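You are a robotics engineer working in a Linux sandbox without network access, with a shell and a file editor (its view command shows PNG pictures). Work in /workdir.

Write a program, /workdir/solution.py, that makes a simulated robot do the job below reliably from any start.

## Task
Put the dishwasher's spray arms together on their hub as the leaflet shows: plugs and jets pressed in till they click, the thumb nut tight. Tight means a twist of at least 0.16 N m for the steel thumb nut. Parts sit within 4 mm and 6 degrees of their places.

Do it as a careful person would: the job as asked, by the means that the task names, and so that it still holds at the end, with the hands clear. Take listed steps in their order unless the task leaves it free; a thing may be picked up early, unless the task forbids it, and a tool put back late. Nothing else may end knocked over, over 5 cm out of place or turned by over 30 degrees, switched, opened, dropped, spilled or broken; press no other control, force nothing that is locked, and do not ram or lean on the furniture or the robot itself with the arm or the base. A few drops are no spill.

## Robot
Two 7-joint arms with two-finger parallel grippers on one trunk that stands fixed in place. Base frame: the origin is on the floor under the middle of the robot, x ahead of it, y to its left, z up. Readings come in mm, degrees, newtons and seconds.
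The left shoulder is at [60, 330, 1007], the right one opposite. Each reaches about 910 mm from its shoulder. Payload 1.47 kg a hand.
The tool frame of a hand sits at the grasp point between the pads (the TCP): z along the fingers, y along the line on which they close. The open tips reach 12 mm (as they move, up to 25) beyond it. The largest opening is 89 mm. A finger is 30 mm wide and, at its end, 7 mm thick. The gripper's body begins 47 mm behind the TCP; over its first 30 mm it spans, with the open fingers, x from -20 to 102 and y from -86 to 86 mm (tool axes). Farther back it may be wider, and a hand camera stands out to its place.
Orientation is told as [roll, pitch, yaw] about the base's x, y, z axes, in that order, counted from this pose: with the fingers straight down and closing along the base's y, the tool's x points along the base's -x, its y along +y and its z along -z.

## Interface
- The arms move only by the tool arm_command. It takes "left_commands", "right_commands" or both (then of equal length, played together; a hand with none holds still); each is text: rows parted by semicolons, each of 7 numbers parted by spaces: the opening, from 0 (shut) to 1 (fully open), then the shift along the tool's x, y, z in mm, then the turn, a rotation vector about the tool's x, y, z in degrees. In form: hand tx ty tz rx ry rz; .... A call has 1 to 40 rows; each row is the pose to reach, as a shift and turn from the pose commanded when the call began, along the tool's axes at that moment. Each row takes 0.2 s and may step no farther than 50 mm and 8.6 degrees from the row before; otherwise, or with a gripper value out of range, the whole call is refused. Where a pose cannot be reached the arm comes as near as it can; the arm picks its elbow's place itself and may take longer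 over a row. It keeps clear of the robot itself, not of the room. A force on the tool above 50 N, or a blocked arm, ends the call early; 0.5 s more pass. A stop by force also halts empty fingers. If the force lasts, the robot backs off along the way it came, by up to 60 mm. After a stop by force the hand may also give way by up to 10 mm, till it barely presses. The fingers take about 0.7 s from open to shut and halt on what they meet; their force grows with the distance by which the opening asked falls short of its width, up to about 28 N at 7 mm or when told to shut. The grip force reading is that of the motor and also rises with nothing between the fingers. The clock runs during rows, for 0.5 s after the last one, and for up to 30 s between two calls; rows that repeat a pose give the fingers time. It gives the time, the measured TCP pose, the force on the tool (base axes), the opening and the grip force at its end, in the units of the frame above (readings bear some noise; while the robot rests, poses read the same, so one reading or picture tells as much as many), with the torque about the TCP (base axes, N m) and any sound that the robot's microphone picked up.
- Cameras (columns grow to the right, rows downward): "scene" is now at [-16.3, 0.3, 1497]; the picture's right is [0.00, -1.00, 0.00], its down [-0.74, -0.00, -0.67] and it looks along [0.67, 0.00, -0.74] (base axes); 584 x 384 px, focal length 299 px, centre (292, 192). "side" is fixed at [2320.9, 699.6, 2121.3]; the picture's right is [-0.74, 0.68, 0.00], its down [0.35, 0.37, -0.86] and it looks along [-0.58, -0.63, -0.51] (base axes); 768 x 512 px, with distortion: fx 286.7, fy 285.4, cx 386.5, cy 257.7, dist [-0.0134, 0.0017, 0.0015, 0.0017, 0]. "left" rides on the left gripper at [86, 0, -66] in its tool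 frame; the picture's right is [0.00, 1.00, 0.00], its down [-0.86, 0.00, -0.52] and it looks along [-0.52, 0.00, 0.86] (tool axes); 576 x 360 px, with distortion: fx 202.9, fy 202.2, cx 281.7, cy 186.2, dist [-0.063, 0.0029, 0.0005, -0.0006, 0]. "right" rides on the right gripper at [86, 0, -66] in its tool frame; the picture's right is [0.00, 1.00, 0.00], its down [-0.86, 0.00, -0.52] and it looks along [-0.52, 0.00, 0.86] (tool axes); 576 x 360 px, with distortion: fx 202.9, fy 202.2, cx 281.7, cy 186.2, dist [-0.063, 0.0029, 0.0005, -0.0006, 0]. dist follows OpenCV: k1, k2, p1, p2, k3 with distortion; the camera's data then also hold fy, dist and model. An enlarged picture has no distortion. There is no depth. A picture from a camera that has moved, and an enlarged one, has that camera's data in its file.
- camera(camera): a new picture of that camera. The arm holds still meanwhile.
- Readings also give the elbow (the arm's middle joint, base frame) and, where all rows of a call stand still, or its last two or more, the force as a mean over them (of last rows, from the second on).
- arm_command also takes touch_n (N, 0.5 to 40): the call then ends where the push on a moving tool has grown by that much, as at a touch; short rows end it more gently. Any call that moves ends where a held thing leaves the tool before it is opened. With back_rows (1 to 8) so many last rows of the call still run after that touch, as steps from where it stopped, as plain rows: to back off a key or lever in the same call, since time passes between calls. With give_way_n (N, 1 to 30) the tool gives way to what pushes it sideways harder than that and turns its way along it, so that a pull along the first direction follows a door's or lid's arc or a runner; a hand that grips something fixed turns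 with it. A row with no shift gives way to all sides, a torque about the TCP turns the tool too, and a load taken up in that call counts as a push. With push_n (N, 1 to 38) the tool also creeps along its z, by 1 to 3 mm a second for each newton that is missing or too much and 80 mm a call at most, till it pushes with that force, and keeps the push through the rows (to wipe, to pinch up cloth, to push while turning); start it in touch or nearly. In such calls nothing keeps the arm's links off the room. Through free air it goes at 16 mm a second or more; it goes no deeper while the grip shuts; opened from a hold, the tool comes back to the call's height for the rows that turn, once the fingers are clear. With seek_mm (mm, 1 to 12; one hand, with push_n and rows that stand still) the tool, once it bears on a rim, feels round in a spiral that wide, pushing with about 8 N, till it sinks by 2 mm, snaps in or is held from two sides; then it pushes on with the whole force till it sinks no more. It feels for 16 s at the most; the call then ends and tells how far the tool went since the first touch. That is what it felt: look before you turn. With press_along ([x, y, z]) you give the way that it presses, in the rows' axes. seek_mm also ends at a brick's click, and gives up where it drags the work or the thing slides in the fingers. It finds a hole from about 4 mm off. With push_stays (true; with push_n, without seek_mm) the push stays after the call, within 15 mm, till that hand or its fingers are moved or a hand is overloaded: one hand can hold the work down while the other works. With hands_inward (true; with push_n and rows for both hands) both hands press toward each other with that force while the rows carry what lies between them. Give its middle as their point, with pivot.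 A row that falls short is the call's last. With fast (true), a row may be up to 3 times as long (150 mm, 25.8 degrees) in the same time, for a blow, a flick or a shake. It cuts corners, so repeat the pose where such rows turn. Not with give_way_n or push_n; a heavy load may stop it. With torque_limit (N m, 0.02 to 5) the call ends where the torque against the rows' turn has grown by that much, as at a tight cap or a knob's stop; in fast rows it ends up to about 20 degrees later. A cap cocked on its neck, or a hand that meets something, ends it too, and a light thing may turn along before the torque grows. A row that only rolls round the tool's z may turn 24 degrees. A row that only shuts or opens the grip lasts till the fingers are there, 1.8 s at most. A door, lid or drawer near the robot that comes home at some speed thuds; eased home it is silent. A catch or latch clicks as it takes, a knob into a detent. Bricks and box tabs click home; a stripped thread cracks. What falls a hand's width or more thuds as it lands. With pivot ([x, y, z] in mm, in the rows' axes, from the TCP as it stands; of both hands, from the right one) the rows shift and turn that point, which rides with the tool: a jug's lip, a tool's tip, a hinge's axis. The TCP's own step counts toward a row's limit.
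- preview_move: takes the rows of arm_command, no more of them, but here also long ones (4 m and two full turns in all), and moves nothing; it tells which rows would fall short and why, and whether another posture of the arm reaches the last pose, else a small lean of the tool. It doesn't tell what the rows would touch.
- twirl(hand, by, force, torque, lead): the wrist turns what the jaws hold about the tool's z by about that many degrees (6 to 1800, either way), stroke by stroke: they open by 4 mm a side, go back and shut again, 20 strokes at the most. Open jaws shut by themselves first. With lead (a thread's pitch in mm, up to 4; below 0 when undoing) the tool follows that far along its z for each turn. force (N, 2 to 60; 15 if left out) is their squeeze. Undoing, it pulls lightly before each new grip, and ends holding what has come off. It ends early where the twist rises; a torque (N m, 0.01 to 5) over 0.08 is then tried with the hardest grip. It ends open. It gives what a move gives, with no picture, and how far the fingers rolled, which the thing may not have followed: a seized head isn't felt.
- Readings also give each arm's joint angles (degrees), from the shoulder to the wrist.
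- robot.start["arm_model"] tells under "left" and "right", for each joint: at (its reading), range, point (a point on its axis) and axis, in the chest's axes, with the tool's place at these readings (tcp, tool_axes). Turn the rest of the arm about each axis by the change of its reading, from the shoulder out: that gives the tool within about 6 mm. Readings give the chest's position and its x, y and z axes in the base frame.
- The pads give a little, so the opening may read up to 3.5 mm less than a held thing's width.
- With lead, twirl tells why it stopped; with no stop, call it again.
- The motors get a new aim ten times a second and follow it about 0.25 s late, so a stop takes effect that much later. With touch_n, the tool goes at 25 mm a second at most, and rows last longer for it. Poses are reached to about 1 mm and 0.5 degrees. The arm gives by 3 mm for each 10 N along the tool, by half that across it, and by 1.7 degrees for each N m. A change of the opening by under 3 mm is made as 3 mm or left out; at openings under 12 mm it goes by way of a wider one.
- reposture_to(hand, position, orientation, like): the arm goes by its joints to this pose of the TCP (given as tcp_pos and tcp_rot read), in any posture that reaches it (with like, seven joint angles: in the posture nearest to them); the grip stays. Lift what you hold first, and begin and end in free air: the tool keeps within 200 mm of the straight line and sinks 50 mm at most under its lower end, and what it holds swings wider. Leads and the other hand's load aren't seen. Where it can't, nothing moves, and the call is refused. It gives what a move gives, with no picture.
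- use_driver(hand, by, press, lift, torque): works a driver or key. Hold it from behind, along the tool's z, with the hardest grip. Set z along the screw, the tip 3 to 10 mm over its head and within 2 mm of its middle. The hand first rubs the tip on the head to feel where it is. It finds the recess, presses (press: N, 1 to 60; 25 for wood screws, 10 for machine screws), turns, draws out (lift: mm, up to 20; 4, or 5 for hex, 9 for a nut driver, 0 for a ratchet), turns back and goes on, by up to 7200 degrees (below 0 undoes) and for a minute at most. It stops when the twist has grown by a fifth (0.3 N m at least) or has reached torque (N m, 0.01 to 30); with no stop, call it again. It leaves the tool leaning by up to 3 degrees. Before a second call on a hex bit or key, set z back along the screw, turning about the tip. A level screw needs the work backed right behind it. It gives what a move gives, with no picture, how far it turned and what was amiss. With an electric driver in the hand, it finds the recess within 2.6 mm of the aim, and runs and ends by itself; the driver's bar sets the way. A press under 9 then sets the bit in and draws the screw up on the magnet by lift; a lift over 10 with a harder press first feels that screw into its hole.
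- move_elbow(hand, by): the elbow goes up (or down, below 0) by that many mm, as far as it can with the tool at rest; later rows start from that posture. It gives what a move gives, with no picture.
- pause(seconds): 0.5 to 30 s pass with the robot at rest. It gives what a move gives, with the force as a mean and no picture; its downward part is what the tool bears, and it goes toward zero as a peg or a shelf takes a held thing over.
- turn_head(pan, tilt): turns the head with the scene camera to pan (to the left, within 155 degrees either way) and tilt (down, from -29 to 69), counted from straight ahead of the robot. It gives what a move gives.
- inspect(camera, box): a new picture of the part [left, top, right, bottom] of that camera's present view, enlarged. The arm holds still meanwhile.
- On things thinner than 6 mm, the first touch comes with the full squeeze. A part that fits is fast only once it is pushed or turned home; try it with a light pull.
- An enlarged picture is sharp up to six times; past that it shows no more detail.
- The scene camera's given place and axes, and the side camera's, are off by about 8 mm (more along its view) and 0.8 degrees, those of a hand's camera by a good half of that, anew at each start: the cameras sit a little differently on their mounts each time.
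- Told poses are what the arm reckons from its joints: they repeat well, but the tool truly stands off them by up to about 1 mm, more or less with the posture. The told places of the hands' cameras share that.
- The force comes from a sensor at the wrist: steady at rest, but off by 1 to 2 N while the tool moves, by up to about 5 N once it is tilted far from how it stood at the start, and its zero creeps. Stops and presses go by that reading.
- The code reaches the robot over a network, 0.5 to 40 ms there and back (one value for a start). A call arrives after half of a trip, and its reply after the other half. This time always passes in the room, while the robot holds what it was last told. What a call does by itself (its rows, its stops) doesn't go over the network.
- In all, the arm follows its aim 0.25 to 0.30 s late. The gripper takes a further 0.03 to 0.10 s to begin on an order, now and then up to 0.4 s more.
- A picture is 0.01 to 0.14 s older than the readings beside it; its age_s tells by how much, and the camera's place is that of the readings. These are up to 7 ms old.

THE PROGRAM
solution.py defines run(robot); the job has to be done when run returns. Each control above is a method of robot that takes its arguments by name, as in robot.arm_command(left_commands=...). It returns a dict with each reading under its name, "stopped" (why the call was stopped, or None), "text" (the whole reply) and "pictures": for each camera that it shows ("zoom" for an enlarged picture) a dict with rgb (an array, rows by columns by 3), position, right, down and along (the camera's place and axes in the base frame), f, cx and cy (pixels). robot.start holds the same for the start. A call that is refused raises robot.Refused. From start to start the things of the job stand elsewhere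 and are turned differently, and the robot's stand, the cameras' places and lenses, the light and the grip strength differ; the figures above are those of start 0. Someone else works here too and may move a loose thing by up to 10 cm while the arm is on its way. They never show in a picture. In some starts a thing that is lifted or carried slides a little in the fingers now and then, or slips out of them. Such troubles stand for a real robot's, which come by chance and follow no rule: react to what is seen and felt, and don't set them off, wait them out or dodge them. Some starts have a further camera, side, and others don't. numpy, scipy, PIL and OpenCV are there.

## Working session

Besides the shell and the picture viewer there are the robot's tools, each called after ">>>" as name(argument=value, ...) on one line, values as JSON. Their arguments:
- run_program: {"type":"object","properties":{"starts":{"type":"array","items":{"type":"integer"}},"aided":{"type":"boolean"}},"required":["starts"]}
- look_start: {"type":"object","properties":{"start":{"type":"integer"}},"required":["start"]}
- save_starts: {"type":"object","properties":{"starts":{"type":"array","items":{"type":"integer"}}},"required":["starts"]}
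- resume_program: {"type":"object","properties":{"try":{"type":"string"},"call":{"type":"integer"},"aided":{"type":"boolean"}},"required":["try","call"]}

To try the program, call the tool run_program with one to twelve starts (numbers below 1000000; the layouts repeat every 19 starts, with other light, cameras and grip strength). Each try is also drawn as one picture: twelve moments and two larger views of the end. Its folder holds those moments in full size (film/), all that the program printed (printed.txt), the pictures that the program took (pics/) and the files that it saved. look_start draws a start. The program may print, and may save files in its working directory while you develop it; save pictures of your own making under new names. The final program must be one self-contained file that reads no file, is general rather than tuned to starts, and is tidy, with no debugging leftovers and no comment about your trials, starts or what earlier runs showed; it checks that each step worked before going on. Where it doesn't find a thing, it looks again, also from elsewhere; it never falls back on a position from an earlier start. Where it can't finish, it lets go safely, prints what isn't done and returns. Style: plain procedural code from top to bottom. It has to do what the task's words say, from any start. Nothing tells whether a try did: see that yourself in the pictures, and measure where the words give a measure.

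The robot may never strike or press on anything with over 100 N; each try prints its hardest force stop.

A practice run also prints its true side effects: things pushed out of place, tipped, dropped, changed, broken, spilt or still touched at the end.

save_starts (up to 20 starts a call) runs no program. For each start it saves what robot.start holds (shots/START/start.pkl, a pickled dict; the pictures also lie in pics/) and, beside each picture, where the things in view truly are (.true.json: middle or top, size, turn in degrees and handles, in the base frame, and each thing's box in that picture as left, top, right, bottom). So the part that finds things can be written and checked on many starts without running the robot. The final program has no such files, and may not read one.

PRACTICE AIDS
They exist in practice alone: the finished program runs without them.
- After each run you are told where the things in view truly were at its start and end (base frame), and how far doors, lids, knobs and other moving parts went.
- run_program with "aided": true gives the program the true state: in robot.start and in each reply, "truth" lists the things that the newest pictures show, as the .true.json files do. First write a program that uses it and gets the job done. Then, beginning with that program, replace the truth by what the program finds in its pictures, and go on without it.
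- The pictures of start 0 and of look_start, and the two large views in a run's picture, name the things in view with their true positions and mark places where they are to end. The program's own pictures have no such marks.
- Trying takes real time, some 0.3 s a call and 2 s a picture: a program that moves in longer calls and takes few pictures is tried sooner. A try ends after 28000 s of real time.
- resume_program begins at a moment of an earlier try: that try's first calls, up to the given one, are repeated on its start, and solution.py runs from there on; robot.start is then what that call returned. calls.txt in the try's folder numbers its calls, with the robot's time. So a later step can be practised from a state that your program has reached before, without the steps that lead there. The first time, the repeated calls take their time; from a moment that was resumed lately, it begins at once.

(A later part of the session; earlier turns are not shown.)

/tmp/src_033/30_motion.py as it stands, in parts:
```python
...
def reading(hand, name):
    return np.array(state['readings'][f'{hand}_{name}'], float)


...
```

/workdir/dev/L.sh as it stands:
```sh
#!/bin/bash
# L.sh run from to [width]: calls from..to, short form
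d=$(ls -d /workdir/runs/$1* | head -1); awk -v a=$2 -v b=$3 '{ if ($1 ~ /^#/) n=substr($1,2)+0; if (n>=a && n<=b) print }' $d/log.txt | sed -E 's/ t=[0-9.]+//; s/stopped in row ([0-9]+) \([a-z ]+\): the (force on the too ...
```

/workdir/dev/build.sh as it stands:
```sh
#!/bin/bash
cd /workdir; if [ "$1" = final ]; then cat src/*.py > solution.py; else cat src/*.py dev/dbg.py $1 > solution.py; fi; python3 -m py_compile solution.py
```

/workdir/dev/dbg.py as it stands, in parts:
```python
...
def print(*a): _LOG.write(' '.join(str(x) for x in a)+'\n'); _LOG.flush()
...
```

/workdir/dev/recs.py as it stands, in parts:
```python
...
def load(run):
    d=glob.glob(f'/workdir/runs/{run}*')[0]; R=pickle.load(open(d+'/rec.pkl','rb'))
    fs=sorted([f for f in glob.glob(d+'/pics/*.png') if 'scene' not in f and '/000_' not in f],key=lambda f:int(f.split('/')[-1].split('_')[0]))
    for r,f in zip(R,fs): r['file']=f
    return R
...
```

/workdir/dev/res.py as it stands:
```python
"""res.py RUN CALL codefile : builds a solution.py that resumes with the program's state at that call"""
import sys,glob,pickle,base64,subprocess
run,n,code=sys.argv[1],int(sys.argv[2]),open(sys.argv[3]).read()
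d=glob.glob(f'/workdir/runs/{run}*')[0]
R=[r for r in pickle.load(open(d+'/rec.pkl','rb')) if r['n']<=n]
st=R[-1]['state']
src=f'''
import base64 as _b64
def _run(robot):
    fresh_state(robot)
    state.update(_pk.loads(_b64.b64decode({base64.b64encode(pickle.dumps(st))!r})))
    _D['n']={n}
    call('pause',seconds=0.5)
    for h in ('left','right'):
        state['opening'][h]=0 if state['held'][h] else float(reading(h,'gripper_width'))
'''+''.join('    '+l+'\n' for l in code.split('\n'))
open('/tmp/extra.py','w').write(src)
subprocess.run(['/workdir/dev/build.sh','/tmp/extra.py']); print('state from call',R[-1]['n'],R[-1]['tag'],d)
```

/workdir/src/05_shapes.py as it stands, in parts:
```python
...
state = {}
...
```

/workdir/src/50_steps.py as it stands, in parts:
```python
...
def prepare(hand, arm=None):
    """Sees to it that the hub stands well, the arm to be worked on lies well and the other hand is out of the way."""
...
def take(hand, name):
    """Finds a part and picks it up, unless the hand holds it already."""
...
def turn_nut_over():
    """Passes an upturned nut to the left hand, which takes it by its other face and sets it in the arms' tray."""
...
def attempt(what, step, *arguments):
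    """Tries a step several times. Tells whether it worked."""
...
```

>>> resume_program(try="039_start912010", call=494, aided=true)

```text
start 912010: the program ran to its end; ended at 936 s after 205 calls; force stops 0; side effects: none; picture: runs/042_start912010/film.png
truly, at the start (base frame, mm): spray arm hub middle [774.0, 89.0, 805.0], turned -83.0 degrees; bearing ring middle [554.0, -294.0, 750.0], turned 24.0 degrees; thick wash arm middle [607.0, 103.0, 763.0], turned -90.0 degrees; thin rinse arm middle [537.0, 104.0, 762.0], turned -90.0 degrees; end plug middle [611.0, -271.0, 761.0], turned 24.0 degrees; end plug middle [640.0, -334.0, 761.0], turned -156.0 degrees; blue rinse jet middle [669.0, -244.0, 758.0], turned 24.0 degrees; blue rinse jet middle [748.0, -285.0, 758.0], turned 24.0 degrees; yellow rinse jet middle [697.0, -308.0, 758.0], turned 24.0 degrees; yellow rinse jet middle [719.0, -222.0, 758.0], turned 24.0 degrees; steel thumb nut middle [584.0, -362.0, 753.0], turned 24.0 degrees; jet tray middle [656.0, -289.0, 747.0], turned -66.0 degrees; spray arm tray middle [573.0, 104.0, 747.0], turned -90.0 degrees
truly, at the end (base frame, mm): spray arm hub middle [749.0, 91.0, 805.0], turned -83.0 degrees; thick wash arm middle [750.0, 91.0, 806.0], turned -89.0 degrees; thin rinse arm middle [749.0, 90.0, 843.0], turned -91.0 degrees; end plug middle [748.0, 299.0, 806.0], turned -179.0 degrees; end plug middle [752.0, -118.0, 806.0], turned 1.0 degrees; blue rinse jet middle [747.0, -80.0, 859.0], turned 3.0 degrees; blue rinse jet middle [752.0, 260.0, 859.0], turned 33.0 degrees; yellow rinse jet middle [748.0, 10.0, 859.0], turned 15.0 degrees; yellow rinse jet middle [751.0, 170.0, 859.0], turned 20.0 degrees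; steel thumb nut middle [749.0, 91.0, 871.0], turned 33.0 degrees; jet tray middle [656.0, -288.0, 747.0], turned -66.0 degrees; spray arm tray middle [573.0, 104.0, 747.0], turned -90.0 degrees
```

```bash
cd /workdir && J=1 dev/L.sh 042 508 560 210
```

```text
  #508 r p=583.7 -313.8 775.7 r=-0.3 40.2 -178.4 F=-0.6 -2.1 2.7 w=33.6 j=-0 27 2 144 1 -32 -1  
  #509 r p=582.8 -313.1 799.5 r=-0.3 40.2 -178.3 F=-0.3 -0.2 -0.9 w=33.6 j=-0 22 2 146 1 -28 -1  
> 4 see_held right q=[0.54, 0.57, 0.52] nut mid=[-14.   -0.1  23.8] pitch=40.9 err=[ 1.4  1.2 -4.7] tyaw=-21.0 tilt=180
  #511 r p=584 -313.9 928.7 r=-0.3 40.2 -178.5 F=-0.4 -1.1 -1.4 w=33.3 j=-1 -2 3 146 4 -4 -4  
  #512 reposture_to REFUSED it found no way there; nothing moved
  #513 r p=583.5 -310.8 928.8 r=-0.5 40.1 -178.4 F=0.1 1.4 -0.7 w=33.3 j=0 -2 3 146 6 -4 -5 move_elbow right hand out of reach, approached as far as the arm can: row 1
  #514 reposture_to REFUSED it found no way there; nothing moved
  #515 r p=583.9 -302 930 r=0 40.2 -176.9 F=-1 10.6 -1.3 w=33.3 j=-0 -2 4 146 4 -4 -4 move_elbow right hand out of reach, approached as far as the arm can: row 1
  #516 r p=575.3 -170.1 930.7 r=-20 -4.3 135.9 F=-0.1 -0.2 -0.6 w=32.7 j=2 6 12 121 20 40 44  
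  #517 r p=559.6 -4.5 934 r=0 -49 90.1 F=-0.2 0.1 -1 w=32.7 j=-16 22 41 112 49 42 75 reposture_to 
  #518 r p=559.9 -6.6 933 r=0.1 -49 89.4 F=-0.1 0 -1 w=32.7 j=-16 22 41 112 50 42 75  
  #519 l p=512.7 302.3 954.7 r=46.4 13.8 -151.7 F=-0.4 -0.4 0.2 w=52.5 j=28 -17 -35 145 59 35 -33 reposture_to 
  #520 l p=554.6 174.7 930 r=89.8 0 -140.1 F=-0.1 -0.3 0.6 w=52.5 j=-83 98 76 151 -13 -19 -3 reposture_to 
  #521 l p=554.7 174.8 927.9 r=90.5 0.1 -140.1 F=-0.2 -0.2 0.3 w=48.3 j=-83 100 76 151 -14 -19 -4  
  #522 l p=555 90.2 928.2 r=89.8 0.1 -139.6 F=-0.3 -0.3 0.5 w=48.3 j=-64 100 77 148 -13 -35 -4  
  #523 l p=555.2 69.9 927.9 r=90.1 -0.3 -140.2 F=-0.2 -0.1 0.3 w=48.3 j=-60 101 78 146 -13 -37 -4  
  #524 l p=554.4 44.3 927.9 r=89.8 0.1 -140.2 F=-0.3 -0.3 0.4 w=48.3 j=-54 102 79 144 -11 -41 -6  
  #525 l p=554.3 44.5 928.8 r=89.9 0.1 -140.3 F=-0.8 -0.1 3.3 w=33.3 j=-54 102 79 144 -11 -41 -6  
  #526 r p=559.8 -6.8 933 r=-0.1 -49.2 89.5 F=-0.1 -0.2 0 w=48.3 j=-16 22 41 112 50 42 75  
  #527 r p=559.9 -107.3 933.3 r=0 -49.2 89.5 F=0 -0.1 0.3 w=48.3 j=-26 17 37 116 51 53 67  
  #528 r p=514.9 -269 956.6 r=-12.8 -16.8 133.4 F=0 -0.5 0.2 w=48.3 j=-11 0 9 120 23 65 36 reposture_to 
  #529 r p=469.4 -430.3 979.8 r=-0.2 15.2 170 F=0.1 -0.3 0 w=48.3 j=-16 -20 1 140 2 45 -6 reposture_to 
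  #530 reposture_to REFUSED it found no way there; nothing moved
  #531 l p=554.3 44 927.5 r=89.7 0.1 -140.3 F=-0.2 -0.4 0.5 w=33.3 j=-45 78 65 140 -35 -50 34 move_elbow 
  #532 reposture_to REFUSED it found no way there; nothing moved
  #533 l p=555.1 44.7 928 r=89.8 0.1 -139.9 F=-0.2 -0.3 0.3 w=33.3 j=-14 48 32 134 -40 -73 74 move_elbow 
  #534 l p=531.9 103.9 930.5 r=-0.1 40.2 154.2 F=0 -0.4 -0.9 w=33.3 j=43 8 -22 116 -162 -17 161  
  #535 reposture_to REFUSED it found no way there; nothing moved
  #536 l p=530.9 103.2 930.3 r=-0.1 40.1 154.3 F=-0.2 -0.4 -0.7 w=33.3 j=43 8 -22 116 -162 -17 162 move_elbow left hand out of reach, approached as far as the arm can: row 1
  #537 reposture_to REFUSED it found no way there; nothing moved
  #538 l p=530.9 103.2 930.3 r=0 40.1 154.3 F=-0.1 -0.3 -0.8 w=33.3 j=43 8 -22 116 -162 -17 162 move_elbow left hand out of reach, approached as far as the arm can: row 1
  #539 l p=530.9 103.3 821.6 r=0 40.1 154.3 F=-0.2 -0.5 -0.8 w=33.3 j=2 19 18 124 -151 2 143  
  #540 l p=531 103.3 821.8 r=0 40.1 154.3 F=-0.2 -0.6 -0.8 w=33.3 j=2 19 18 124 -151 2 143  
  #541 l p=531.6 103.8 784.4 r=0.2 39.6 154.4 F=-0.4 -0.3 0.1 w=33.3 j=-3 25 24 124 -152 7 141  STOP15 force on the tool changed
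  #542 l p=531.6 103.7 784.4 r=0.2 39.6 154.4 F=-0.1 -0.4 0.2 w=49.2 j=-3 25 24 124 -152 7 141  
  #543 l p=531.5 103 830 r=0.2 39.6 154.4 F=-0.3 -0.2 0.1 w=49.2 j=0 18 20 124 -145 0 136  
the thumb nut: the nut lay upside down
  #544 l p=530.8 103.6 929.6 r=0.3 39.6 154.4 F=-0.4 -0.4 -0.1 w=49.2 j=65 10 -50 119 -138 -19 136  
  #545 l p=500.4 266.5 954.6 r=2.1 27.5 173.1 F=-0.1 -0.5 0 w=49.2 j=3 -20 6 150 9 22 -6 reposture_to 
  #546 l p=470.1 430 979.9 r=-0.1 15 -170 F=-0.3 -0.4 0.1 w=49.2 j=-14 -20 0 140 1 45 -5 reposture_to 
  #547 r p=569.7 -200.9 1010 r=-0.1 33.1 179.8 F=0.1 -0.3 -0.1 w=48.3 j=17 -9 -1 133 -20 26 32 reposture_to 
  #548 r p=570.1 -198.8 1009.9 r=-0.1 33.1 179.8 F=0 -0.5 -0.1 w=88.5 j=17 -9 -1 132 -20 26 32  
> 6 examine right nut 14 q=[0.48, 0.16, 0.17, 0.06] [537.2 103.5 751.2] z=[0. 0. 1.] yaw=0.0 err=[ 1.2  2.5 -1.8] tyaw=80.0 tilt=0
  #551 r p=552 -49 969.9 r=-1 36.4 -159.5 F=0.1 -0.3 0.2 w=88.5 j=24 1 6 131 -20 12 26 reposture_to 
  #552 r p=533.8 99.8 928.7 r=-0.1 40 -137.7 F=0.1 -0.5 0.2 w=88.5 j=56 18 -11 120 23 3 -19 reposture_to 
  #553 r p=533.3 100.1 861 r=-0.1 40.1 -137.7 F=0 -0.2 0 w=88.5 j=44 26 2 121 27 -7 -24 reposture_to 
  #554 r p=532.6 99.6 859.8 r=-0.1 40.1 -137.7 F=-0.1 -0.4 -0.3 w=52.5 j=44 26 3 121 27 -8 -24  
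> 7 examine right nut 14 q=[0.5, 0.15, 0.09, 0.09] [536.1 102.  750.9] z=[0. 0. 1.] yaw=0.0 err=[ 0.1  1.  -2.1] tyaw=80.0 tilt=0
  #556 r p=532.1 98.1 810.1 r=0.3 39.8 -137.9 F=0.1 -0.2 -0.1 w=52.5 j=40 33 7 120 25 -14 -24  
> 8 examine right nut 6 q=[0.56, 0.18, 0.13, 0.12] [535.4 102.2 750.7] z=[0. 0. 1.] yaw=0.0 err=[-0.6  1.2 -2.3] tyaw=80.0 tilt=0
  #558 r p=531.9 98.2 797.3 r=-0.1 40.2 -137.7 F=0.3 -0.2 0 w=44.4 j=37 35 10 120 23 -17 -24  
  #559 r p=530.8 99.2 775.2 r=0.3 39.8 -137.5 F=0 -0.4 -0.2 w=44.4 j=37 39 11 119 23 -19 -24  
  #560 r p=530.9 99.1 775.3 r=0.3 39.8 -137.4 F=-0.1 -0.2 -0.1 w=33.6 j=37 39 11 119 23 -19 -24  
```

```bash
cd /workdir && python3 - <<'EOF'
import pickle
s=pickle.load(open('/workdir/shots/3/start.pkl','rb'))
m=s['arm_model']['left']
print([j['range'] for j in (m['joints'] if 'joints' in m else m)] )
EOF
cat > /tmp/c.py <<'EOF'
_D['n']=494
for x,y in ((525,300),(545,75),(535,190),(530,240)):
    print('== spot',x,y)
    try:
        prepare('right'); take('right','nut'); print('upturned',state['nut upturned'])
        state['taken at']['left']=(np.array([x,y,770.]),np.eye(3))
        turn_nut_over(); print('elbow',reading('left','elbow'))
    except Trouble as e: print('TROUBLE',e)
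prepare('right'); take('right','nut'); print('upturned',state['nut upturned'])
attempt('clearing the hands', clear_hands)
EOF
python3 dev/res.py 040_start912010 470 /tmp/c.py
```

```text
state from call 470 lookouts /workdir/runs/040_start912010Traceback (most recent call last):
  File "<stdin>", line 4, in <module>
TypeError: string indices must be integers, not 'str'
```

>>> resume_program(try="039_start912010", call=494, aided=true)

```text
start 912010: the program ran to its end; ended at 799 s after 220 calls; force stops 0; side effects: none; picture: runs/043_start912010/film.png
truly, at the start (base frame, mm): spray arm hub middle [774.0, 89.0, 805.0], turned -83.0 degrees; bearing ring middle [554.0, -294.0, 750.0], turned 24.0 degrees; thick wash arm middle [607.0, 103.0, 763.0], turned -90.0 degrees; thin rinse arm middle [537.0, 104.0, 762.0], turned -90.0 degrees; end plug middle [611.0, -271.0, 761.0], turned 24.0 degrees; end plug middle [640.0, -334.0, 761.0], turned -156.0 degrees; blue rinse jet middle [669.0, -244.0, 758.0], turned 24.0 degrees; blue rinse jet middle [748.0, -285.0, 758.0], turned 24.0 degrees; yellow rinse jet middle [697.0, -308.0, 758.0], turned 24.0 degrees; yellow rinse jet middle [719.0, -222.0, 758.0], turned 24.0 degrees; steel thumb nut middle [584.0, -362.0, 753.0], turned 24.0 degrees; jet tray middle [656.0, -289.0, 747.0], turned -66.0 degrees; spray arm tray middle [573.0, 104.0, 747.0], turned -90.0 degrees
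truly, at the end (base frame, mm): spray arm hub middle [749.0, 91.0, 805.0], turned -83.0 degrees; thick wash arm middle [749.0, 91.0, 806.0], turned -57.0 degrees; thin rinse arm middle [749.0, 90.0, 843.0], turned -59.0 degrees; end plug middle [634.0, 266.0, 806.0], turned -147.0 degrees; end plug middle [864.0, -83.0, 806.0], turned 33.0 degrees; blue rinse jet middle [663.0, 237.0, 859.0], turned 64.0 degrees; yellow rinse jet middle [709.0, 159.0, 859.0], turned 51.0 degrees; steel thumb nut middle [582.0, 24.0, 753.0], turned -91.0 degrees; jet tray middle [656.0, -288.0, 747.0], turned -66.0 degrees; spray arm tray middle [573.0, 104.0, 747.0], turned -90.0 degrees
```

```bash
cd /workdir && J=1 dev/L.sh 043 0 900 170 | grep -E "^==|upturned|TROUBLE|Error|see_held|nut 6| l p=.*w=3[23]" | grep -v move_elbow | sed -E 's/ r=[^F]*F=/ F=/'
```

```text
== spot 525 300
> 3 examine right nut 6 q=[0.47, 0.59, 0.61, 0.49] [ 588.9 -313.7  750.5] z=[0. 0. 1.] yaw=0.0 err=[ 1.9  1.3 -2.5] tyaw=-22.0 tilt=180
> 4 see_held right q=[0.55, 0.57, 0.49] nut mid=[-12.7  -0.   22.6] pitch=40.6 err=[ 2.   1.6 -2.9] tyaw=-22.0 tilt=180
upturned True
  #525 l p=554.8 46.5 929.2 F=-1.1 0.2 3 w=33.3 j=-54 102 79 144 -12 -41 -6  
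  #530 l p=537.5 173.9 929.3 F=-0.3 -0.3 -0.7 w=33.3 j=-22 11 17 146 -62 -41 79 reposture_to 
  #535 l p=519.6 300.6 930.2 F=0 -0.7 -0.6 w=33.3 j=-48 -6 42 131 -148 -16 144  
  #540 l p=520 300.6 822.2 F=-0.2 -0.2 -0.8 w=33.3 j=-23 9 24 136 -167 4 162  
  #541 l p=519.6 300.6 821.6 F=-0.1 -0.3 -0.9 w=33.3 j=-29 10 29 136 -166 4 160  
  #542 l p=519.4 299.8 784.5 F=-0.9 -0.5 0.9 w=32.7 j=-45 19 43 138 -157 13 144  STOP15 force on the tool changed
== spot 545 75
> 26 examine right nut 6 q=[0.62, 0.12, 0.13, 0.1] [523.4 301.2 751. ] z=[0. 0. 1.] yaw=0.0 err=[-0.6  1.2 -2. ] tyaw=103.0 tilt=0
TROUBLE the fingers met something on the way down to the nut
== spot 535 190
> 48 examine right nut 6 q=[0.5, 0.17, 0.09, 0.09] [523.2 300.4 751. ] z=[0. 0. 1.] yaw=0.0 err=[-0.8  0.4 -2. ] tyaw=103.0 tilt=0
TROUBLE the fingers met something on the way down to the nut
== spot 530 240
> 70 examine right nut 6 q=[0.6, 0.17, 0.09, 0.1] [523.4 301.1 751. ] z=[0. 0. 1.] yaw=0.0 err=[-0.6  1.1 -2. ] tyaw=103.0 tilt=0
> 71 see_held right q=[0.62, 0.61, 0.61] nut mid=[-11.2  -0.2  21.8] pitch=40.1 err=[-0.   1.6 -1. ] tyaw=103.0 tilt=0
upturned False
  #680 l p=555.2 45.2 928.4 F=-0.3 -0.3 0.8 w=33.9 j=-54 102 79 144 -12 -41 -6  
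  #687 l p=541 144.7 929.5 F=-0.3 -0.4 -0.6 w=33.9 j=-78 74 79 140 -69 6 29 reposture_to 
TROUBLE the nut slipped out of the fingers
> 75 examine right nut 6 q=[0.61, 0.12, 0.13, 0.16] [582.   25.  750.8] z=[0. 0. 1.] yaw=0.0 err=[ 0.   1.  -2.2] tyaw=-92.0 tilt=0
> 76 see_held right q=[0.62, 0.62, 0.62] nut mid=[-11.2  -0.3  22. ] pitch=40.1 err=[ 0.2  1.5 -0.8] tyaw=-92.0 tilt=0
upturned False
== clearing the hands # 706 cpu 7
== end # 713 cpu 8
```

```bash
cd /workdir && ls src dev bak | head -80 && wc -l src/* && cat src/50_steps*
```

```text
bak:
final_036.py
src_033
src_039

dev:
L.sh
a1.py
base0.py
build.sh
c1.py
cal1.py
cl.py
dbg.py
e1.py
e2.py
e3.py
e4.py
e5.py
e6.py
e7.py
e8.py
e9.py
ed.py
geo.py
ins.py
j1.py
kin.py
leaf_tail.py
lint.py
log.sh
mm.py
mont.py
moved.py
off.py
p1.py
p2.py
p3.py
recs.py
res.py
slides.py
sum.sh
t_end.py
t_ex.py
t_flip.py
t_flip2.py
t_held.py
t_nut.py
t_under.py
tr.sh
tw.py

src:
00_head.py
05_shapes.py
10_geometry.py
20_fit.py
30_motion.py
40_see.py
50_steps.py
   14 src/00_head.py
   52 src/05_shapes.py
   52 src/10_geometry.py
  214 src/20_fit.py
  153 src/30_motion.py
  270 src/40_see.py
  679 src/50_steps.py
 1434 total


# ---------------------------------------------------------------- picking up and putting down

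def grasp_for(hand, name, p, R, camera_side=1):
    """The tool's pose for gripping a part that lies at p and R."""
    width = WIDTH[name]
    if abs(R[2, 2]) < 0.5:
        axis = level(R[:, 2])
        for roll in (0, 10, -10, 20, -20, 30, -30):
            tool = turn(axis, roll) @ leaning(bearing(camera_side * axis), 0)
            tcp = p + (PLUG_STUB + 17) * axis - 14 * tool[:, 2]
            if slack(hand, tcp + 60 * Z, tool) > 10:
                break
        return tcp, tool
    if 'arm' in name:
        tool = leaning(wrap(bearing(R[:, 0]) + 80, 180) - 80, 25)
    else:
        tool = leaning(radial(hand, p) + (0, 40, -40, 75, -75)[state['bumps'] % 5], 40)
    return p + GRIP_HEIGHT[name] * Z - lowest_corner(tool, width) - 2 * level(tool[:, 2]), tool


def pick_up(hand, name, p, R, camera_side=1):
    """Grips a loose part, looking at it again on the way down, and lifts it."""
    for height in (85, 85, 85, 35):
        tcp, tool = grasp_for(hand, name, p, R, camera_side)
        if height < 85 or np.linalg.norm(position(hand) - tcp - height * Z) > 10:
            travel(hand, tcp + height * Z, tool, WIDTH[name] + 18)
            quality, p, R = examine(hand, name, middle_of(name, p, R), 14 if height == 85 else 6)
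            if quality < 0.35:
                raise Trouble(f'the {name} is not where it was')
    tcp, tool = grasp_for(hand, name, p, R, camera_side)
    state['opening'][hand] = WIDTH[name] + 10
    arrive(hand, tcp + 22 * Z, tool)
    note_free_force(hand)
    if move(hand, tcp, tool, step=4, touch_n=5):
        unload(hand)
        if position(hand)[2] > tcp[2] + 4:
            state['bumps'] += 1  # a round part is then tried from another side
            raise Trouble(f'the fingers met something on the way down to the {name}')
        shift(hand, 2 * Z)
    if abs(set_fingers(hand, 0) - WIDTH[name] + 0.5) > 3.5:
        set_fingers(hand, WIDTH[name] + 10)
        raise Trouble(f'the fingers did not close on the {name}')
    tcp, tool = pose(hand)
    state['held'][hand] = {'name': name, 'p': (p - tcp) @ tool * [1, 0, 1], 'R': tool.T @ R, 'side': camera_side}
    state['taken at'][hand] = tcp, tool
    shift(hand, 25 * Z, step=6)
    see_held(hand)


def put_back(hand):
    """Sets the held part down where it was taken from."""
    p, R = state['taken at'][hand]
    park(OTHER[hand])
    travel(hand, p + 45 * Z, R)
    note_free_force(hand)
    move(hand, p - 6 * Z, R, step=3, touch_n=3)
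    let_go(hand, 45 * Z)


def tool_for(hand, point, axis, tool):
    """The pose, near these tool axes, that puts the held part's origin at the point and its z along the axis."""
    held = state['held'][hand]
    swing = np.cross(tool @ held['R'][:, 2], axis)
    angle = np.degrees(np.arctan2(np.linalg.norm(swing), tool @ held['R'][:, 2] @ axis))
    tool = turn(swing / (np.linalg.norm(swing) + 1e-12), angle) @ tool
    return point - tool @ held['p'], tool


def held_origin(hand):
    p, R = pose(hand)
    return p + R @ state['held'][hand]['p']


def line_up(hand, point, axis, tool):
    """Brings the held part to a point, coming down the axis, with a last look at how it sits in the fingers."""
    creep(hand, *tool_for(hand, point, axis, tool), -axis, (22, 10))
    see_held(hand)
    creep(hand, *tool_for(hand, point, axis, tool), -axis, (6, 3, 0))


def insert(hand, mouth, axis, tool, depth, stroke, force):
    """Pushes the held part down the axis into a mouth, by the stroke at most. Gives how far in it got.

    Where it is stopped short of the depth, on the rim, it is tried a little aside, all round."""
    line_up(hand, mouth + 3 * axis, axis, tool)
    note_free_force(hand)
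    aside = 1.5 * (X if axis[2] > 0.5 else Z)
    for angle in (None, 0, 180, 120, 300, 240, 60):
        if angle is not None:
            creep(hand, *tool_for(hand, mouth + 3 * axis + turn(axis, angle) @ aside, axis, tool), -axis, (3, 0))
        shift(hand, -(stroke + 3) * axis, step=2, touch_n=force)
        sunk = (mouth - held_origin(hand)) @ axis
        if sunk > depth:
            break
    unload(hand)
    return sunk


def let_go(hand, retreat, wider=16):
    unload(hand)
    set_fingers(hand, reading(hand, 'gripper_width') + wider)
    shift(hand, retreat, step=15)


# ---------------------------------------------------------------- the hub

def hub_in_reach():
    """Whether the right hand, which gets at the small parts, reaches both ends of an arm on the hub."""
    return np.linalg.norm(level(state['hub'] - SHOULDER['right'])) < state['hub range'] and 45 < state['hub'][1] < 150


def place_for_hub(view):
    """The spot nearest the robot, in front of both hands, at which the hub stands clear of the trays."""
    mask = cv2.morphologyEx(colour_mask(view, 'tray').astype(np.uint8), cv2.MORPH_OPEN, np.ones((3, 3)))
    trays = []
    for contour in cv2.findContours(mask, cv2.RETR_EXTERNAL, cv2.CHAIN_APPROX_SIMPLE)[0]:
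        rim = np.float32([sight_point(view, pixel + 0.5, state['table']['left'] + 14)[:2] for pixel in contour[:, 0]])
        if cv2.contourArea(rim) > 4000 and on_table(rim.mean(0)):
            trays.append(cv2.boxPoints(cv2.minAreaRect(rim)))
    spots = [np.array([x, y, 0.0]) for x in range(720, 800, 2) for y in range(60, 140, 5)
             if all(cv2.pointPolygonTest(tray, (x, y), True) < -HUB_RADIUS - 9 for tray in trays)]
    if not spots:
        raise Trouble('there is no room for the hub')
    return min(spots, key=lambda spot: np.linalg.norm(level(spot - SHOULDER['right'])) + 0.8 * abs(spot[1] - 90))


def lose_hub(what):
    state['hub known'] = False
    raise Trouble(f'{what} is not where it was')


def grip_hub(hand):
    """Grips the hub by its spindle, or by the thin arm's boss. Gives the TCP from the hub's foot and the way out."""
    width, height = (36, 112) if 'thin arm' in state['mounted'] else (16, 90 if 'thick arm' in state['mounted'] else 52)
    hub = hub_at(hand)
    tool = leaning(radial(hand, hub), 40 if np.linalg.norm(level(hub - SHOULDER[hand])) < 820 else 52)
    grip = height * Z - lowest_corner(tool, width) - 4 * level(tool[:, 2])
    way_out = (110 + max(90 - height, 0)) * Z - 70 * level(tool[:, 2])
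    travel(hand, hub + grip + way_out, tool, width + 30)
    if not see_hub(hand):
        lose_hub('the hub')
    hub = hub_at(hand)
    note_free_force(hand)
    if (move(hand, hub + grip + 0.35 * way_out, tool, step=8, touch_n=6)
            or move(hand, hub + grip, tool, step=5, touch_n=6) or abs(set_fingers(hand, 0) - width) > 4):
        let_go(hand, way_out, 30)
        lose_hub('the hub')
    return grip, way_out


def fetch_hub():
    """Finds the hub and, unless it stands well, slides it to where both hands can work on it."""
    park('right')
    goal = place_for_hub(search_hub('left'))
    state['hub range'] = max(np.linalg.norm(level(goal - SHOULDER['right'])) + 8, 815)
    for _ in range(3):
        if hub_in_reach():
            break
        grip, way_out = grip_hub('left')
        hub = state['hub']
        corner = np.array([goal[0], hub[1], 0] if goal[0] > hub[0] else [hub[0], goal[1], 0])
        for spot, tolerance in ((corner, 15), (goal, 3)):
            for _ in range(6):
                lack = level(spot + grip - position('left'))
                if np.linalg.norm(lack) < tolerance or shift('left', lack, step=8):
                    break
        let_go('left', way_out, 30)
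        if not see_hub('left', level(goal) + state['table']['left'] * Z):
            lose_hub('the hub')
    if not hub_in_reach():
        raise Trouble('the hub could not be brought into reach')
    state['hub known'] = True
    if 'thick arm' in state['mounted']:
        survey_hub('left')


def confirm_hub(hand):
    """Measures the hub from where the hand is; if it has been moved, it will have to be fetched again."""
    if not (see_hub(hand) and hub_in_reach()):
        lose_hub('the hub')


def survey_hub(hand):
    """Looks down on the hub and measures where it stands and how its arms are turned."""
    hub = hub_at(hand)
    toward = radial(hand, hub)
    travel(hand, hub + 225 * Z - 95 * heading(toward), leaning(toward, 42))
    confirm_hub(hand)
    see_arms(hand)


def turn_arm(name, yaw):
    """Swings an arm on the hub to a yaw, with the left hand's fingers astride it."""
    if name == 'thin arm':
        radius, width = 135, 12
    else:
        radius, width = (226, 34) if 'thin arm' in state['mounted'] else (170, 31)
    centre = hub_at('left') + (SEAT[name] + HEIGHT[name] / 2) * Z
    poses = []
    for angle in np.linspace(state['yaw'][name], yaw, 2 + min(int(abs(yaw - state['yaw'][name]) / 1.5), 36)):
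        roll = turn(heading(angle), 20 + max(-95 - min(yaw, state['yaw'][name]), 0))
        tool = roll @ leaning(angle, 25)
        poses.append((centre - radius * heading(angle) - roll @ (7 * Z) - lowest_corner(tool, width), tool))
    park('right')
    p, R = poses[0]
    travel('left', p - 70 * R[:, 2], R, width + 18)
    if move('left', p, R, step=6, touch_n=4):
        shift('left', -70 * R[:, 2])
        lose_hub(f'the {name}')
    set_fingers('left', width + 2)
    follow('left', poses[1:] + poses[-1:] * 2)
    set_fingers('left', width + 14)
    shift('left', -70 * poses[-1][1][:, 2], step=12)
    survey_hub('left')


def working_yaw():
    """Square to the right arm's reach, an arm on the hub has both ends equally near."""
    return radial('right', state['hub']) - 90


def prepare(hand, arm=None):
    """Sees to it that the hub stands well, the arm to be worked on lies well and the other hand is out of the way."""
    if not state['hub known']:
        if state['held']['left']:
            put_back('left')
        fetch_hub()
    if arm and not state['held']['left'] and abs(state['yaw'][arm] - working_yaw()) > 7:
        turn_arm(arm, working_yaw())
    park(OTHER[hand])


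def take(hand, name):
    """Finds a part and picks it up, unless the hand holds it already."""
    if state['held'][hand]:
        return
    p, R = search(hand, name)
    if 'arm' in name:
        state.setdefault('lay', wrap(bearing(R[:, 0]) + 90, 180) - 90)
    if name == 'plug':
        end = max(state['open ends'], key=lambda end: end * -R[1, 2])
        pick_up(hand, name, p, R, -end)
    else:
        pick_up(hand, name, p, R)


# ---------------------------------------------------------------- the leaflet's steps

def over_stud(hand, name, tool):
    """Brings the held part near the stud and measures the hub from there. Gives the top of the stud."""
    p, R = tool_for(hand, hub_at(hand) + (STUD_TOP + 28) * Z, Z, tool)
    aside = 45 * R[:, 1] if 'arm' in name else 0
    travel(hand, p - 50 * heading(bearing(R[:, 2])) + aside, R)
    confirm_hub(hand)
    return hub_at(hand) + STUD_TOP * Z


def thread_on(hand, name):
    """Slides the ring or an arm down the spindle and lets it go."""
    take(hand, name)
    yaw = state['yaw'].get('thick arm', working_yaw())
    tool = leaning(radial(hand, state['hub']), 40) if name == 'ring' else leaning(yaw, 25)
    # The spindle would meet the gripper's body before the ring is quite down; it slides the rest by itself.
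    stroke = STUD_TOP - SEAT[name] - (10 if name == 'ring' else 0)
    top = over_stud(hand, name, tool)
    sunk = insert(hand, top, Z, tool, 24, stroke, 7)
    if sunk < 24:
        rise(hand)
        raise Trouble(f'the {name} did not go onto the spindle')
    if sunk < stroke - 5:  # it rubbed on the spindle and has been eased off it
        shift(hand, (sunk - stroke) * Z, step=2, touch_n=7)
        unload(hand)
    if not shift(hand, 9 * tool[:, 1], step=2, touch_n=3):
        rise(hand)
        lose_hub('the spindle')
    let_go(hand, 30 * Z - 40 * tool[:, 2])
    state['mounted'].append(name)
    state['yaw'][name] = yaw


def mount(hand, name):
    """Puts the ring or an arm on the hub and checks that it lies on its seat."""
    prepare(hand, 'thick arm' if name == 'thin arm' else None)
    if name not in state['mounted']:
        thread_on(hand, name)
    survey_hub(hand)
    p = hub_at(hand) + SEAT[name] * Z
    view = look(hand, p + HEIGHT[name] * Z, 40)
    quality, q, _ = fit(view, SHAPES[name][:2], p, np.eye(3), [2, 2, 4, 0, 0, 0],
                        placed(SHAPES['hub'], hub_at(hand), np.eye(3)))
    if quality < 0.3 or abs(q[2] - p[2]) > 4:
        raise Trouble(f'the {name} does not sit on the hub')


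def outward(end):
    """The direction from the hub to the thick arm's right (1) or left (-1) end."""
    return end * heading(state['yaw']['thick arm'])


def mouth_at(hand, end):
    return hub_at(hand) + (SEAT['thick arm'] + TUBE_HEIGHT) * Z + TUBE_END * outward(end)


def see_end(hand, end):
    """Measures an end of the thick arm and notes whether it is open. Gives the middle of its mouth."""
    hub = mouth_at(hand, 0)
    view = look(hand, mouth_at(hand, end), 60)
    turns = [turn(Z, bearing(outward(end)) + a) @ turn(Y, 90) for a in np.arange(-12, 12.1, 1.0)]
    brightness = np.asarray(view['rgb'], np.float32).max(2)
    for plugged, shape in ((True, PLUGGED_END), (False, OPEN_END)):
        guesses = likeliest(view, shape, [(hub + TUBE_END * R[:, 2], R) for R in turns], 6 if plugged else 3, 1.5)
        quality, p, R = best(fit(view, shape, p, R, [2, 2, 1, 0, 0, 0.5], span=2.0) for p, R in guesses)
        patch = p + np.array([[0, across, along] for across in range(-10, 11, 5) for along in (-3, 0, 3)]) @ R.T
        beyond, steel = (np.median(sample(brightness, project(view, patch + along * R[:, 2]))) for along in (9, -30))
        if quality > 0.4 and (beyond < 0.55 * steel or not plugged):
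            state['open ends'] = state['open ends'] - {end} if plugged else state['open ends'] | {end}
            state['yaw']['thick arm'] = bearing(end * (p - hub))
            return p
    lose_hub('the end of the thick arm')


def plug_tool():
    """Tool axes for holding a plug at either end: leaning over from the right arm's side, the camera to the left."""
    return turn(outward(1), 43) @ leaning(bearing(outward(-1)), 0)


def start_plug():
    """Sticks a plug into an open end of the thick arm."""
    prepare('right', 'thick arm')
    take('right', 'plug')
    end = -state['held']['right']['side']
    p, R = tool_for('right', mouth_at('right', end), outward(end), plug_tool())
    travel('right', p - 65 * R[:, 2] - 45 * R[:, 0], R)
    mouth = see_end('right', end)
    if end not in state['open ends']:
        put_back('right')
        raise Trouble('that end has its plug already')
    out = outward(end)
    p, R = tool_for('right', mouth + 25 * out, out, plug_tool())
    arrive('right', p - 50 * R[:, 2], R)
    if not 6.5 < insert('right', mouth, out, plug_tool(), 6.5, 23, 5) < 20:
        shift('right', 35 * out, step=8)
        raise Trouble('the plug did not go into the tube')
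    let_go('right', -65 * R[:, 2])
    state['open ends'] -= {end}


def fit_plugs():
    """Sticks both plugs in and presses them home, one hand against the other, so that the hub isn't pushed away."""
    while state['open ends']:
        start_plug()
    if not state['hub known']:
        prepare('left', 'thick arm')
    for hand in HANDS:
        end = -SIDE[hand]
        out = outward(end)
        if hand == 'left':
            tool = leaning(bearing(-out), 25)
        else:
            tool = turn(out, 45) @ turn(np.cross(Z, out), 6) @ leaning(bearing(-out), 0)
        corner = max((tool @ [x, 0, tip_length(0) - 0.5] for x in (-15, 15)), key=lambda c: -c @ out)
        travel(hand, mouth_at(hand, end) + 54 * out - corner - 75 * tool[:, 2], tool, 40)
        back = see_end(hand, end) + 19 * out
        if state['open ends']:
            raise Trouble('a plug is not in its tube')
        set_fingers(hand, 0)
        creep(hand, back - corner - 2 * Z + 6 * out, tool, -out, (20, 8, 0))
    touched = [shift(hand, 15 * outward(SIDE[hand]), step=2, touch_n=3) for hand in HANDS]
    for force in (18, 26, 32, 38) if all(touched) else ():
        # The right arm, at full stretch, is the softer one and has farther to go for the same force.
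        p, R = pose('right')
        both_follow({'right': [(p + 3 * outward(-1), R)] * 10, 'left': [pose('left')] * 10},
                    push_n=force, hands_inward=True)
        if state['clicks'] >= 2:
            break
    both_follow({hand: [(position(hand) + k * outward(-SIDE[hand]), pose(hand)[1]) for k in range(8, 65, 8)]
                 for hand in HANDS})
    for hand in HANDS:
        shift(hand, -60 * pose(hand)[1][:, 2])
        park(hand)
    if not all(touched):
        lose_hub('a plug')
    if state['clicks'] < 2:
        raise Trouble('a plug did not click')


def socket_at(hand, at):
    return hub_at(hand) + (SEAT['thin arm'] + SOCKET_TOP) * Z + at * heading(state['yaw']['thin arm'])


def see_socket(hand, at, name):
    """Measures a socket of the thin arm and notes whether its jet is in it. Gives the middle of its mouth."""
    hub = socket_at(hand, 0)
    view = look(hand, socket_at(hand, at) + 5 * Z, 40)
    turns = np.degrees(np.arange(-24, 25, 4) / abs(at)) + state['yaw']['thin arm']
    for filled, shape in ((True, FILLED_SOCKET), (False, EMPTY_SOCKET)):
        guesses = likeliest(view, shape, [(hub + at * heading(yaw), np.eye(3)) for yaw in turns], 4, 0.7)
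        quality, p, R = best(fit(view, shape, p, R, [2, 2, 1, 0, 0, 0], span=1.0) for p, R in guesses[:5])
        if quality > 0.45 and (not filled or colour_share(view, name, p - 8 * Z, R) > 0.4):
            state['filled'] = state['filled'] | {at} if filled else state['filled'] - {at}
            state['yaw']['thin arm'] = bearing((p - hub) * at)
            return p
    lose_hub('a socket of the thin arm')


def start_jet(name, at):
    """Sticks a jet into the socket that lies so far along the thin arm."""
    take('right', name)
    toward = radial('right', socket_at('right', at))
    tool = leaning(toward, 40)
    travel('right', *tool_for('right', socket_at('right', at) + 35 * Z - 40 * heading(toward), Z, tool))
    mouth = see_socket('right', at, name)
    if at in state['filled']:
        put_back('right')
        return
    depth = 3 + abs(at) / 24  # the arm tips a little under the touch
    if not depth < insert('right', mouth, Z, tool, depth, 23, 4) < 20:
        shift('right', 30 * Z, step=8)
        raise Trouble(f'the {name} did not go into its socket')
    let_go('right', 32 * Z)
    state['filled'] |= {at}


def press_jet(hand, name, at, force):
    """Presses on a jet's top with shut fingers."""
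    mouth = socket_at(hand, at)
    tool = leaning(radial(hand, mouth), np.clip(0.13 * (np.linalg.norm(level(mouth - SHOULDER[hand])) - 490), 15, 40))
    travel(hand, mouth + 34 * Z - lowest_corner(tool, 0), tool, 32)
    mouth = see_socket(hand, at, name)
    if at not in state['filled']:
        raise Trouble(f'the {name} is not in its socket')
    set_fingers(hand, 0)
    creep(hand, mouth + 21 * Z - lowest_corner(tool, 0), tool, -Z, (4, 0))
    note_free_force(hand)
    if shift(hand, -20 * Z, step=2, touch_n=4):
        # The arm gives outward under the load; aimed a little inward, the fingertips stay on the jet.
        shift(hand, (1.5 * force + 10) * turn(tool[:, 1], -11) @ -Z, step=2, touch_n=force)
    unload(hand)
    shift(hand, 22 * Z, step=8)


def press_jet_braced(name, at):
    """Presses an outer jet as hard as need be, while the other hand holds the hub down against tipping."""
    hand = 'right' if at > 0 else 'left'
    holder = OTHER[hand]
    park(hand)
    _, way_out = grip_hub(holder)
    follow(holder, [pose(holder)] * 6, push_n=12, press_along=(-Z @ pose(holder)[1]).tolist(), push_stays=True)
    try:
        press_jet(hand, name, at, 38)
    finally:
        park(hand)
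        let_go(holder, way_out, 30)


def fit_jet(name, at):
    """Puts a jet into its socket and presses it, harder and harder, till it clicks."""
    prepare('right', 'thin arm')
    if at not in state['filled']:
        start_jet(name, at)
    for force in (21, 28, 38):
        if force > 30 and abs(at) > HUB_RADIUS:
            press_jet_braced(name, at)
        else:
            press_jet('right', name, at, force)
        if state['clicks']:
            return
    raise Trouble(f'the {name} did not click')


def nut_pose(angle):
    """The right hand's pose for gripping the nut on the stud, swung round it by an angle."""
    tool = leaning(radial('right', state['nut']) + angle, 40)
    return state['nut'] + GRIP_HEIGHT['nut'] * Z - lowest_corner(tool, WIDTH['nut']) - 2 * level(tool[:, 2]), tool


def regrip_nut(angle):
    """Swings the open fingers round the nut and shuts them on it. Gives the twist that is read with them open."""
    now = wrap(bearing(pose('right')[1][:, 2]) - radial('right', state['nut']))
    poses = [nut_pose(a) for a in np.linspace(now, angle, 2 + int(abs(angle - now) / 7))[1:]]
    follow('right', poses + poses[-1:] * 2)
    note_free_force('right')
    free_twist = twist_on_nut()
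    if abs(set_fingers('right', 0) - WIDTH['nut']) > 4:
        set_fingers('right', 48)
        lose_hub('the nut')
    return free_twist


def twist_on_nut():
    """The torque with which the right hand turns the nut home, as the wrist reads it."""
    lever = (position('right') - state['nut']) / 1000
    return (reading('right', 'torque') + np.cross(lever, reading('right', 'ft_force')))[2]


def turn_nut(degrees, sink, **options):
    """Turns the gripped nut clockwise while sinking by some mm. Tells whether the hand was stopped."""
    (p, R), axis = pose('right'), state['nut']
    poses = [(axis + turn(Z, -degrees * k) @ (p - axis) - sink * k * Z, turn(Z, -degrees * k) @ R)
             for k in np.linspace(0, 1, 2 + int(degrees / 5.5))[1:]]
    return follow('right', poses + poses[-1:] * 2, **options)


def release_nut(sunk):
    """Opens the fingers and gives the twist that they lose. The load that they lose tells how the axis was off."""
    load, twist = reading('right', 'ft_force'), twist_on_nut()
    set_fingers('right', 48)
    state['nut'] = state['nut'] + np.clip(0.06 * level(load - reading('right', 'ft_force')), -0.4, 0.4)
    state['nut'][2] = max(state['nut'][2] - sunk, state['table']['right'] + SEAT['nut'])
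    return twist - twist_on_nut()


def turn_nut_over():
    """Passes an upturned nut to the left hand, which takes it by its other face and sets it in the arms' tray."""
    spot = level(state['taken at']['left'][0]) + (state['table']['left'] + TRAY_FLOOR) * Z
    p, R = state['taken at']['left'] = grasp_for('left', 'nut', spot, np.eye(3))
    held = {'name': 'nut', 'p': (spot - p) @ R, 'R': R.T}
    meeting = np.array([560.0, 30.0, state['table']['right'] + CLEAR])
    travel('right', *tool_for('right', meeting, -Y, leaning(-90, -50)))
    tool = turn(X, -90) @ leaning(0, 40)
    grip = held_origin('right') - HEIGHT['nut'] * Y - tool @ held['p']
    travel('left', grip + 130 * Y, tool, WIDTH['nut'] + 14)
    creep('left', grip, tool, -Y, (45, 25))
    for hand in HANDS:
        note_free_force(hand)
    if move('left', grip, tool, step=4, touch_n=5) or abs(set_fingers('left', 0) - WIDTH['nut']) > 4:
        let_go('left', 100 * Y)
        check_held('right')
        raise Trouble('the left hand did not get hold of the nut')
    state['held']['left'] = held
    let_go('right', -100 * Y)
    put_back('left')


def start_nut():
    """Sets the nut on the stud and gives it a first turn."""
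    if state['held']['left']:
        put_back('left')
        park('left')
    take('right', 'nut')
    if state['nut upturned']:
        turn_nut_over()
        raise Trouble('the nut lay upside down')
    tool = leaning(radial('right', state['hub']) + 30, 40)
    line_up('right', over_stud('right', 'nut', tool) + 3 * Z, Z, tool)
    if not shift('right', -12 * Z, step=1.5, touch_n=3):
        rise('right')
        lose_hub('the stud')
    state['nut'] = held_origin('right')
    turn_nut(70, 2.0)
    release_nut(0)
    state['mounted'].append('nut')


def return_to_nut():
    """Brings the fingers back round a nut that was left on the stud."""
    survey_hub('right')
    state['nut'] = level(state['hub']) + state['nut'][2] * Z
    p, R = nut_pose(0)
    travel('right', p + 45 * Z, R, 48)
    move('right', p, R, step=5, touch_n=6)
    width = set_fingers('right', 0)
    set_fingers('right', 48)
    if abs(width - WIDTH['nut']) > 4:
        state['mounted'].remove('nut')
        raise Trouble('the nut is not on the stud')


def tighten_nut():
    """Turns the nut on in small steps. Tells whether the twist came to well over what is asked.

    The wrist's zero shifts as it turns, so what counts is the twist that goes when the fingers open."""
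    for _ in range(3):
        free_twist = regrip_nut(15)
        for _ in range(16):
            turn_nut(1.5, 0)
            if twist_on_nut() - free_twist > 2 * TIGHT:
                break
        twist = release_nut(0)
        if not 0.6 * TIGHT < twist < 1.5 * TIGHT:
            break
    return twist > 1.3 * TIGHT


def screw_nut():
    """Turns the nut down the stud, nearly a quarter turn at a time, till it is tight."""
    prepare('right')
    if 'nut' not in state['mounted']:
        start_nut()
    else:
        return_to_nut()
    for _ in range(45):
        regrip_nut(40)
        stopped = turn_nut(80, PITCH * 80 / 360, torque_limit=1.5 * TIGHT)
        release_nut(PITCH * 80 / 360)
        if stopped and tighten_nut():
            shift('right', 50 * Z)
            return
    regrip_nut(0)
    height = position('right')[2]
    if not shift('right', 20 * Z, step=2, touch_n=4) and position('right')[2] > height + 15:
        p, R = pose('right')
        state['held']['right'] = {'name': 'nut', 'p': (state['nut'] + 20 * Z - p) @ R, 'R': R.T}
        state['mounted'].remove('nut')
        put_back('right')
    raise Trouble('the nut did not get tight')


def square_arms():
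    """Lays the arms on the hub in line with each other, as the leaflet draws them."""
    prepare('left')
    survey_hub('left')
    for name in ('thick arm', 'thin arm') * 2:
        yaw = state['lay'] if name == 'thick arm' else state['yaw']['thick arm']
        if abs(state['yaw'][name] - yaw) > 2:
            turn_arm(name, yaw)
    if abs(state['yaw']['thin arm'] - state['yaw']['thick arm']) > 3:
        raise Trouble('the arms are not in line')


def attempt(what, step, *arguments):
    """Tries a step several times. Tells whether it worked."""
    state['clicks'] = state['bumps'] = 0
    for _ in range(9):
        try:
            for hand in HANDS:
                if not state['held'][hand] and not state['opening'][hand] and reading(hand, 'gripper_width') > 3:
                    let_go(hand, 40 * Z)
            step(*arguments)
            return True
        except (Trouble, state['robot'].Refused) as trouble:
            print(f'{what}: {trouble}')
    return False


def fresh_state(robot):
    state.update({'robot': robot, 'readings': dict(robot.start), 'clicks': 0, 'lens': {}, 'taken at': {},
                  'opening': dict.fromkeys(HANDS, 88.8), 'held': dict.fromkeys(HANDS),
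                  'free force': dict.fromkeys(HANDS, np.zeros(3)), 'correction': dict.fromkeys(HANDS, np.zeros(6)),
                  'table': dict.fromkeys(HANDS, 740.0), 'doubt': dict.fromkeys(HANDS, 6.0),
                  'hub known': False, 'mounted': [], 'yaw': {}, 'open ends': {1, -1}, 'filled': set()})


def get_ready():
    for hand in HANDS:
        note_lens(hand)
    for hand in HANDS:
        reposture(hand, np.array([500.0, 300.0 * SIDE[hand], 980.0]), leaning(0, 15))


def clear_hands():
    for hand in HANDS:
        if state['held'][hand]:
            put_back(hand)
        park(hand)


def run(robot):
    fresh_state(robot)
    steps = [('getting ready', get_ready),
             ('checking the right camera', calibrate, 'right', 'ring'),
             ('checking the left camera', calibrate, 'left', 'thick arm'),
             ('the bearing ring', mount, 'right', 'ring'),
             ('the thick arm', mount, 'left', 'thick arm'),
             ('the plugs', fit_plugs),
             ('the thin arm', mount, 'left', 'thin arm'),
             ('the right blue jet', fit_jet, 'blue jet', 170),
             ('the left blue jet', fit_jet, 'blue jet', -170),
             ('the right yellow jet', fit_jet, 'yellow jet', 80),
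             ('the left yellow jet', fit_jet, 'yellow jet', -80),
             ('the thumb nut', screw_nut),
             ('lining the arms up', square_arms)]
    for index, step in enumerate(steps):
        if not attempt(*step):
            print('Not done: ' + ', '.join(step[0] for step in steps[index:]))
            break
    attempt('clearing the hands', clear_hands)
```

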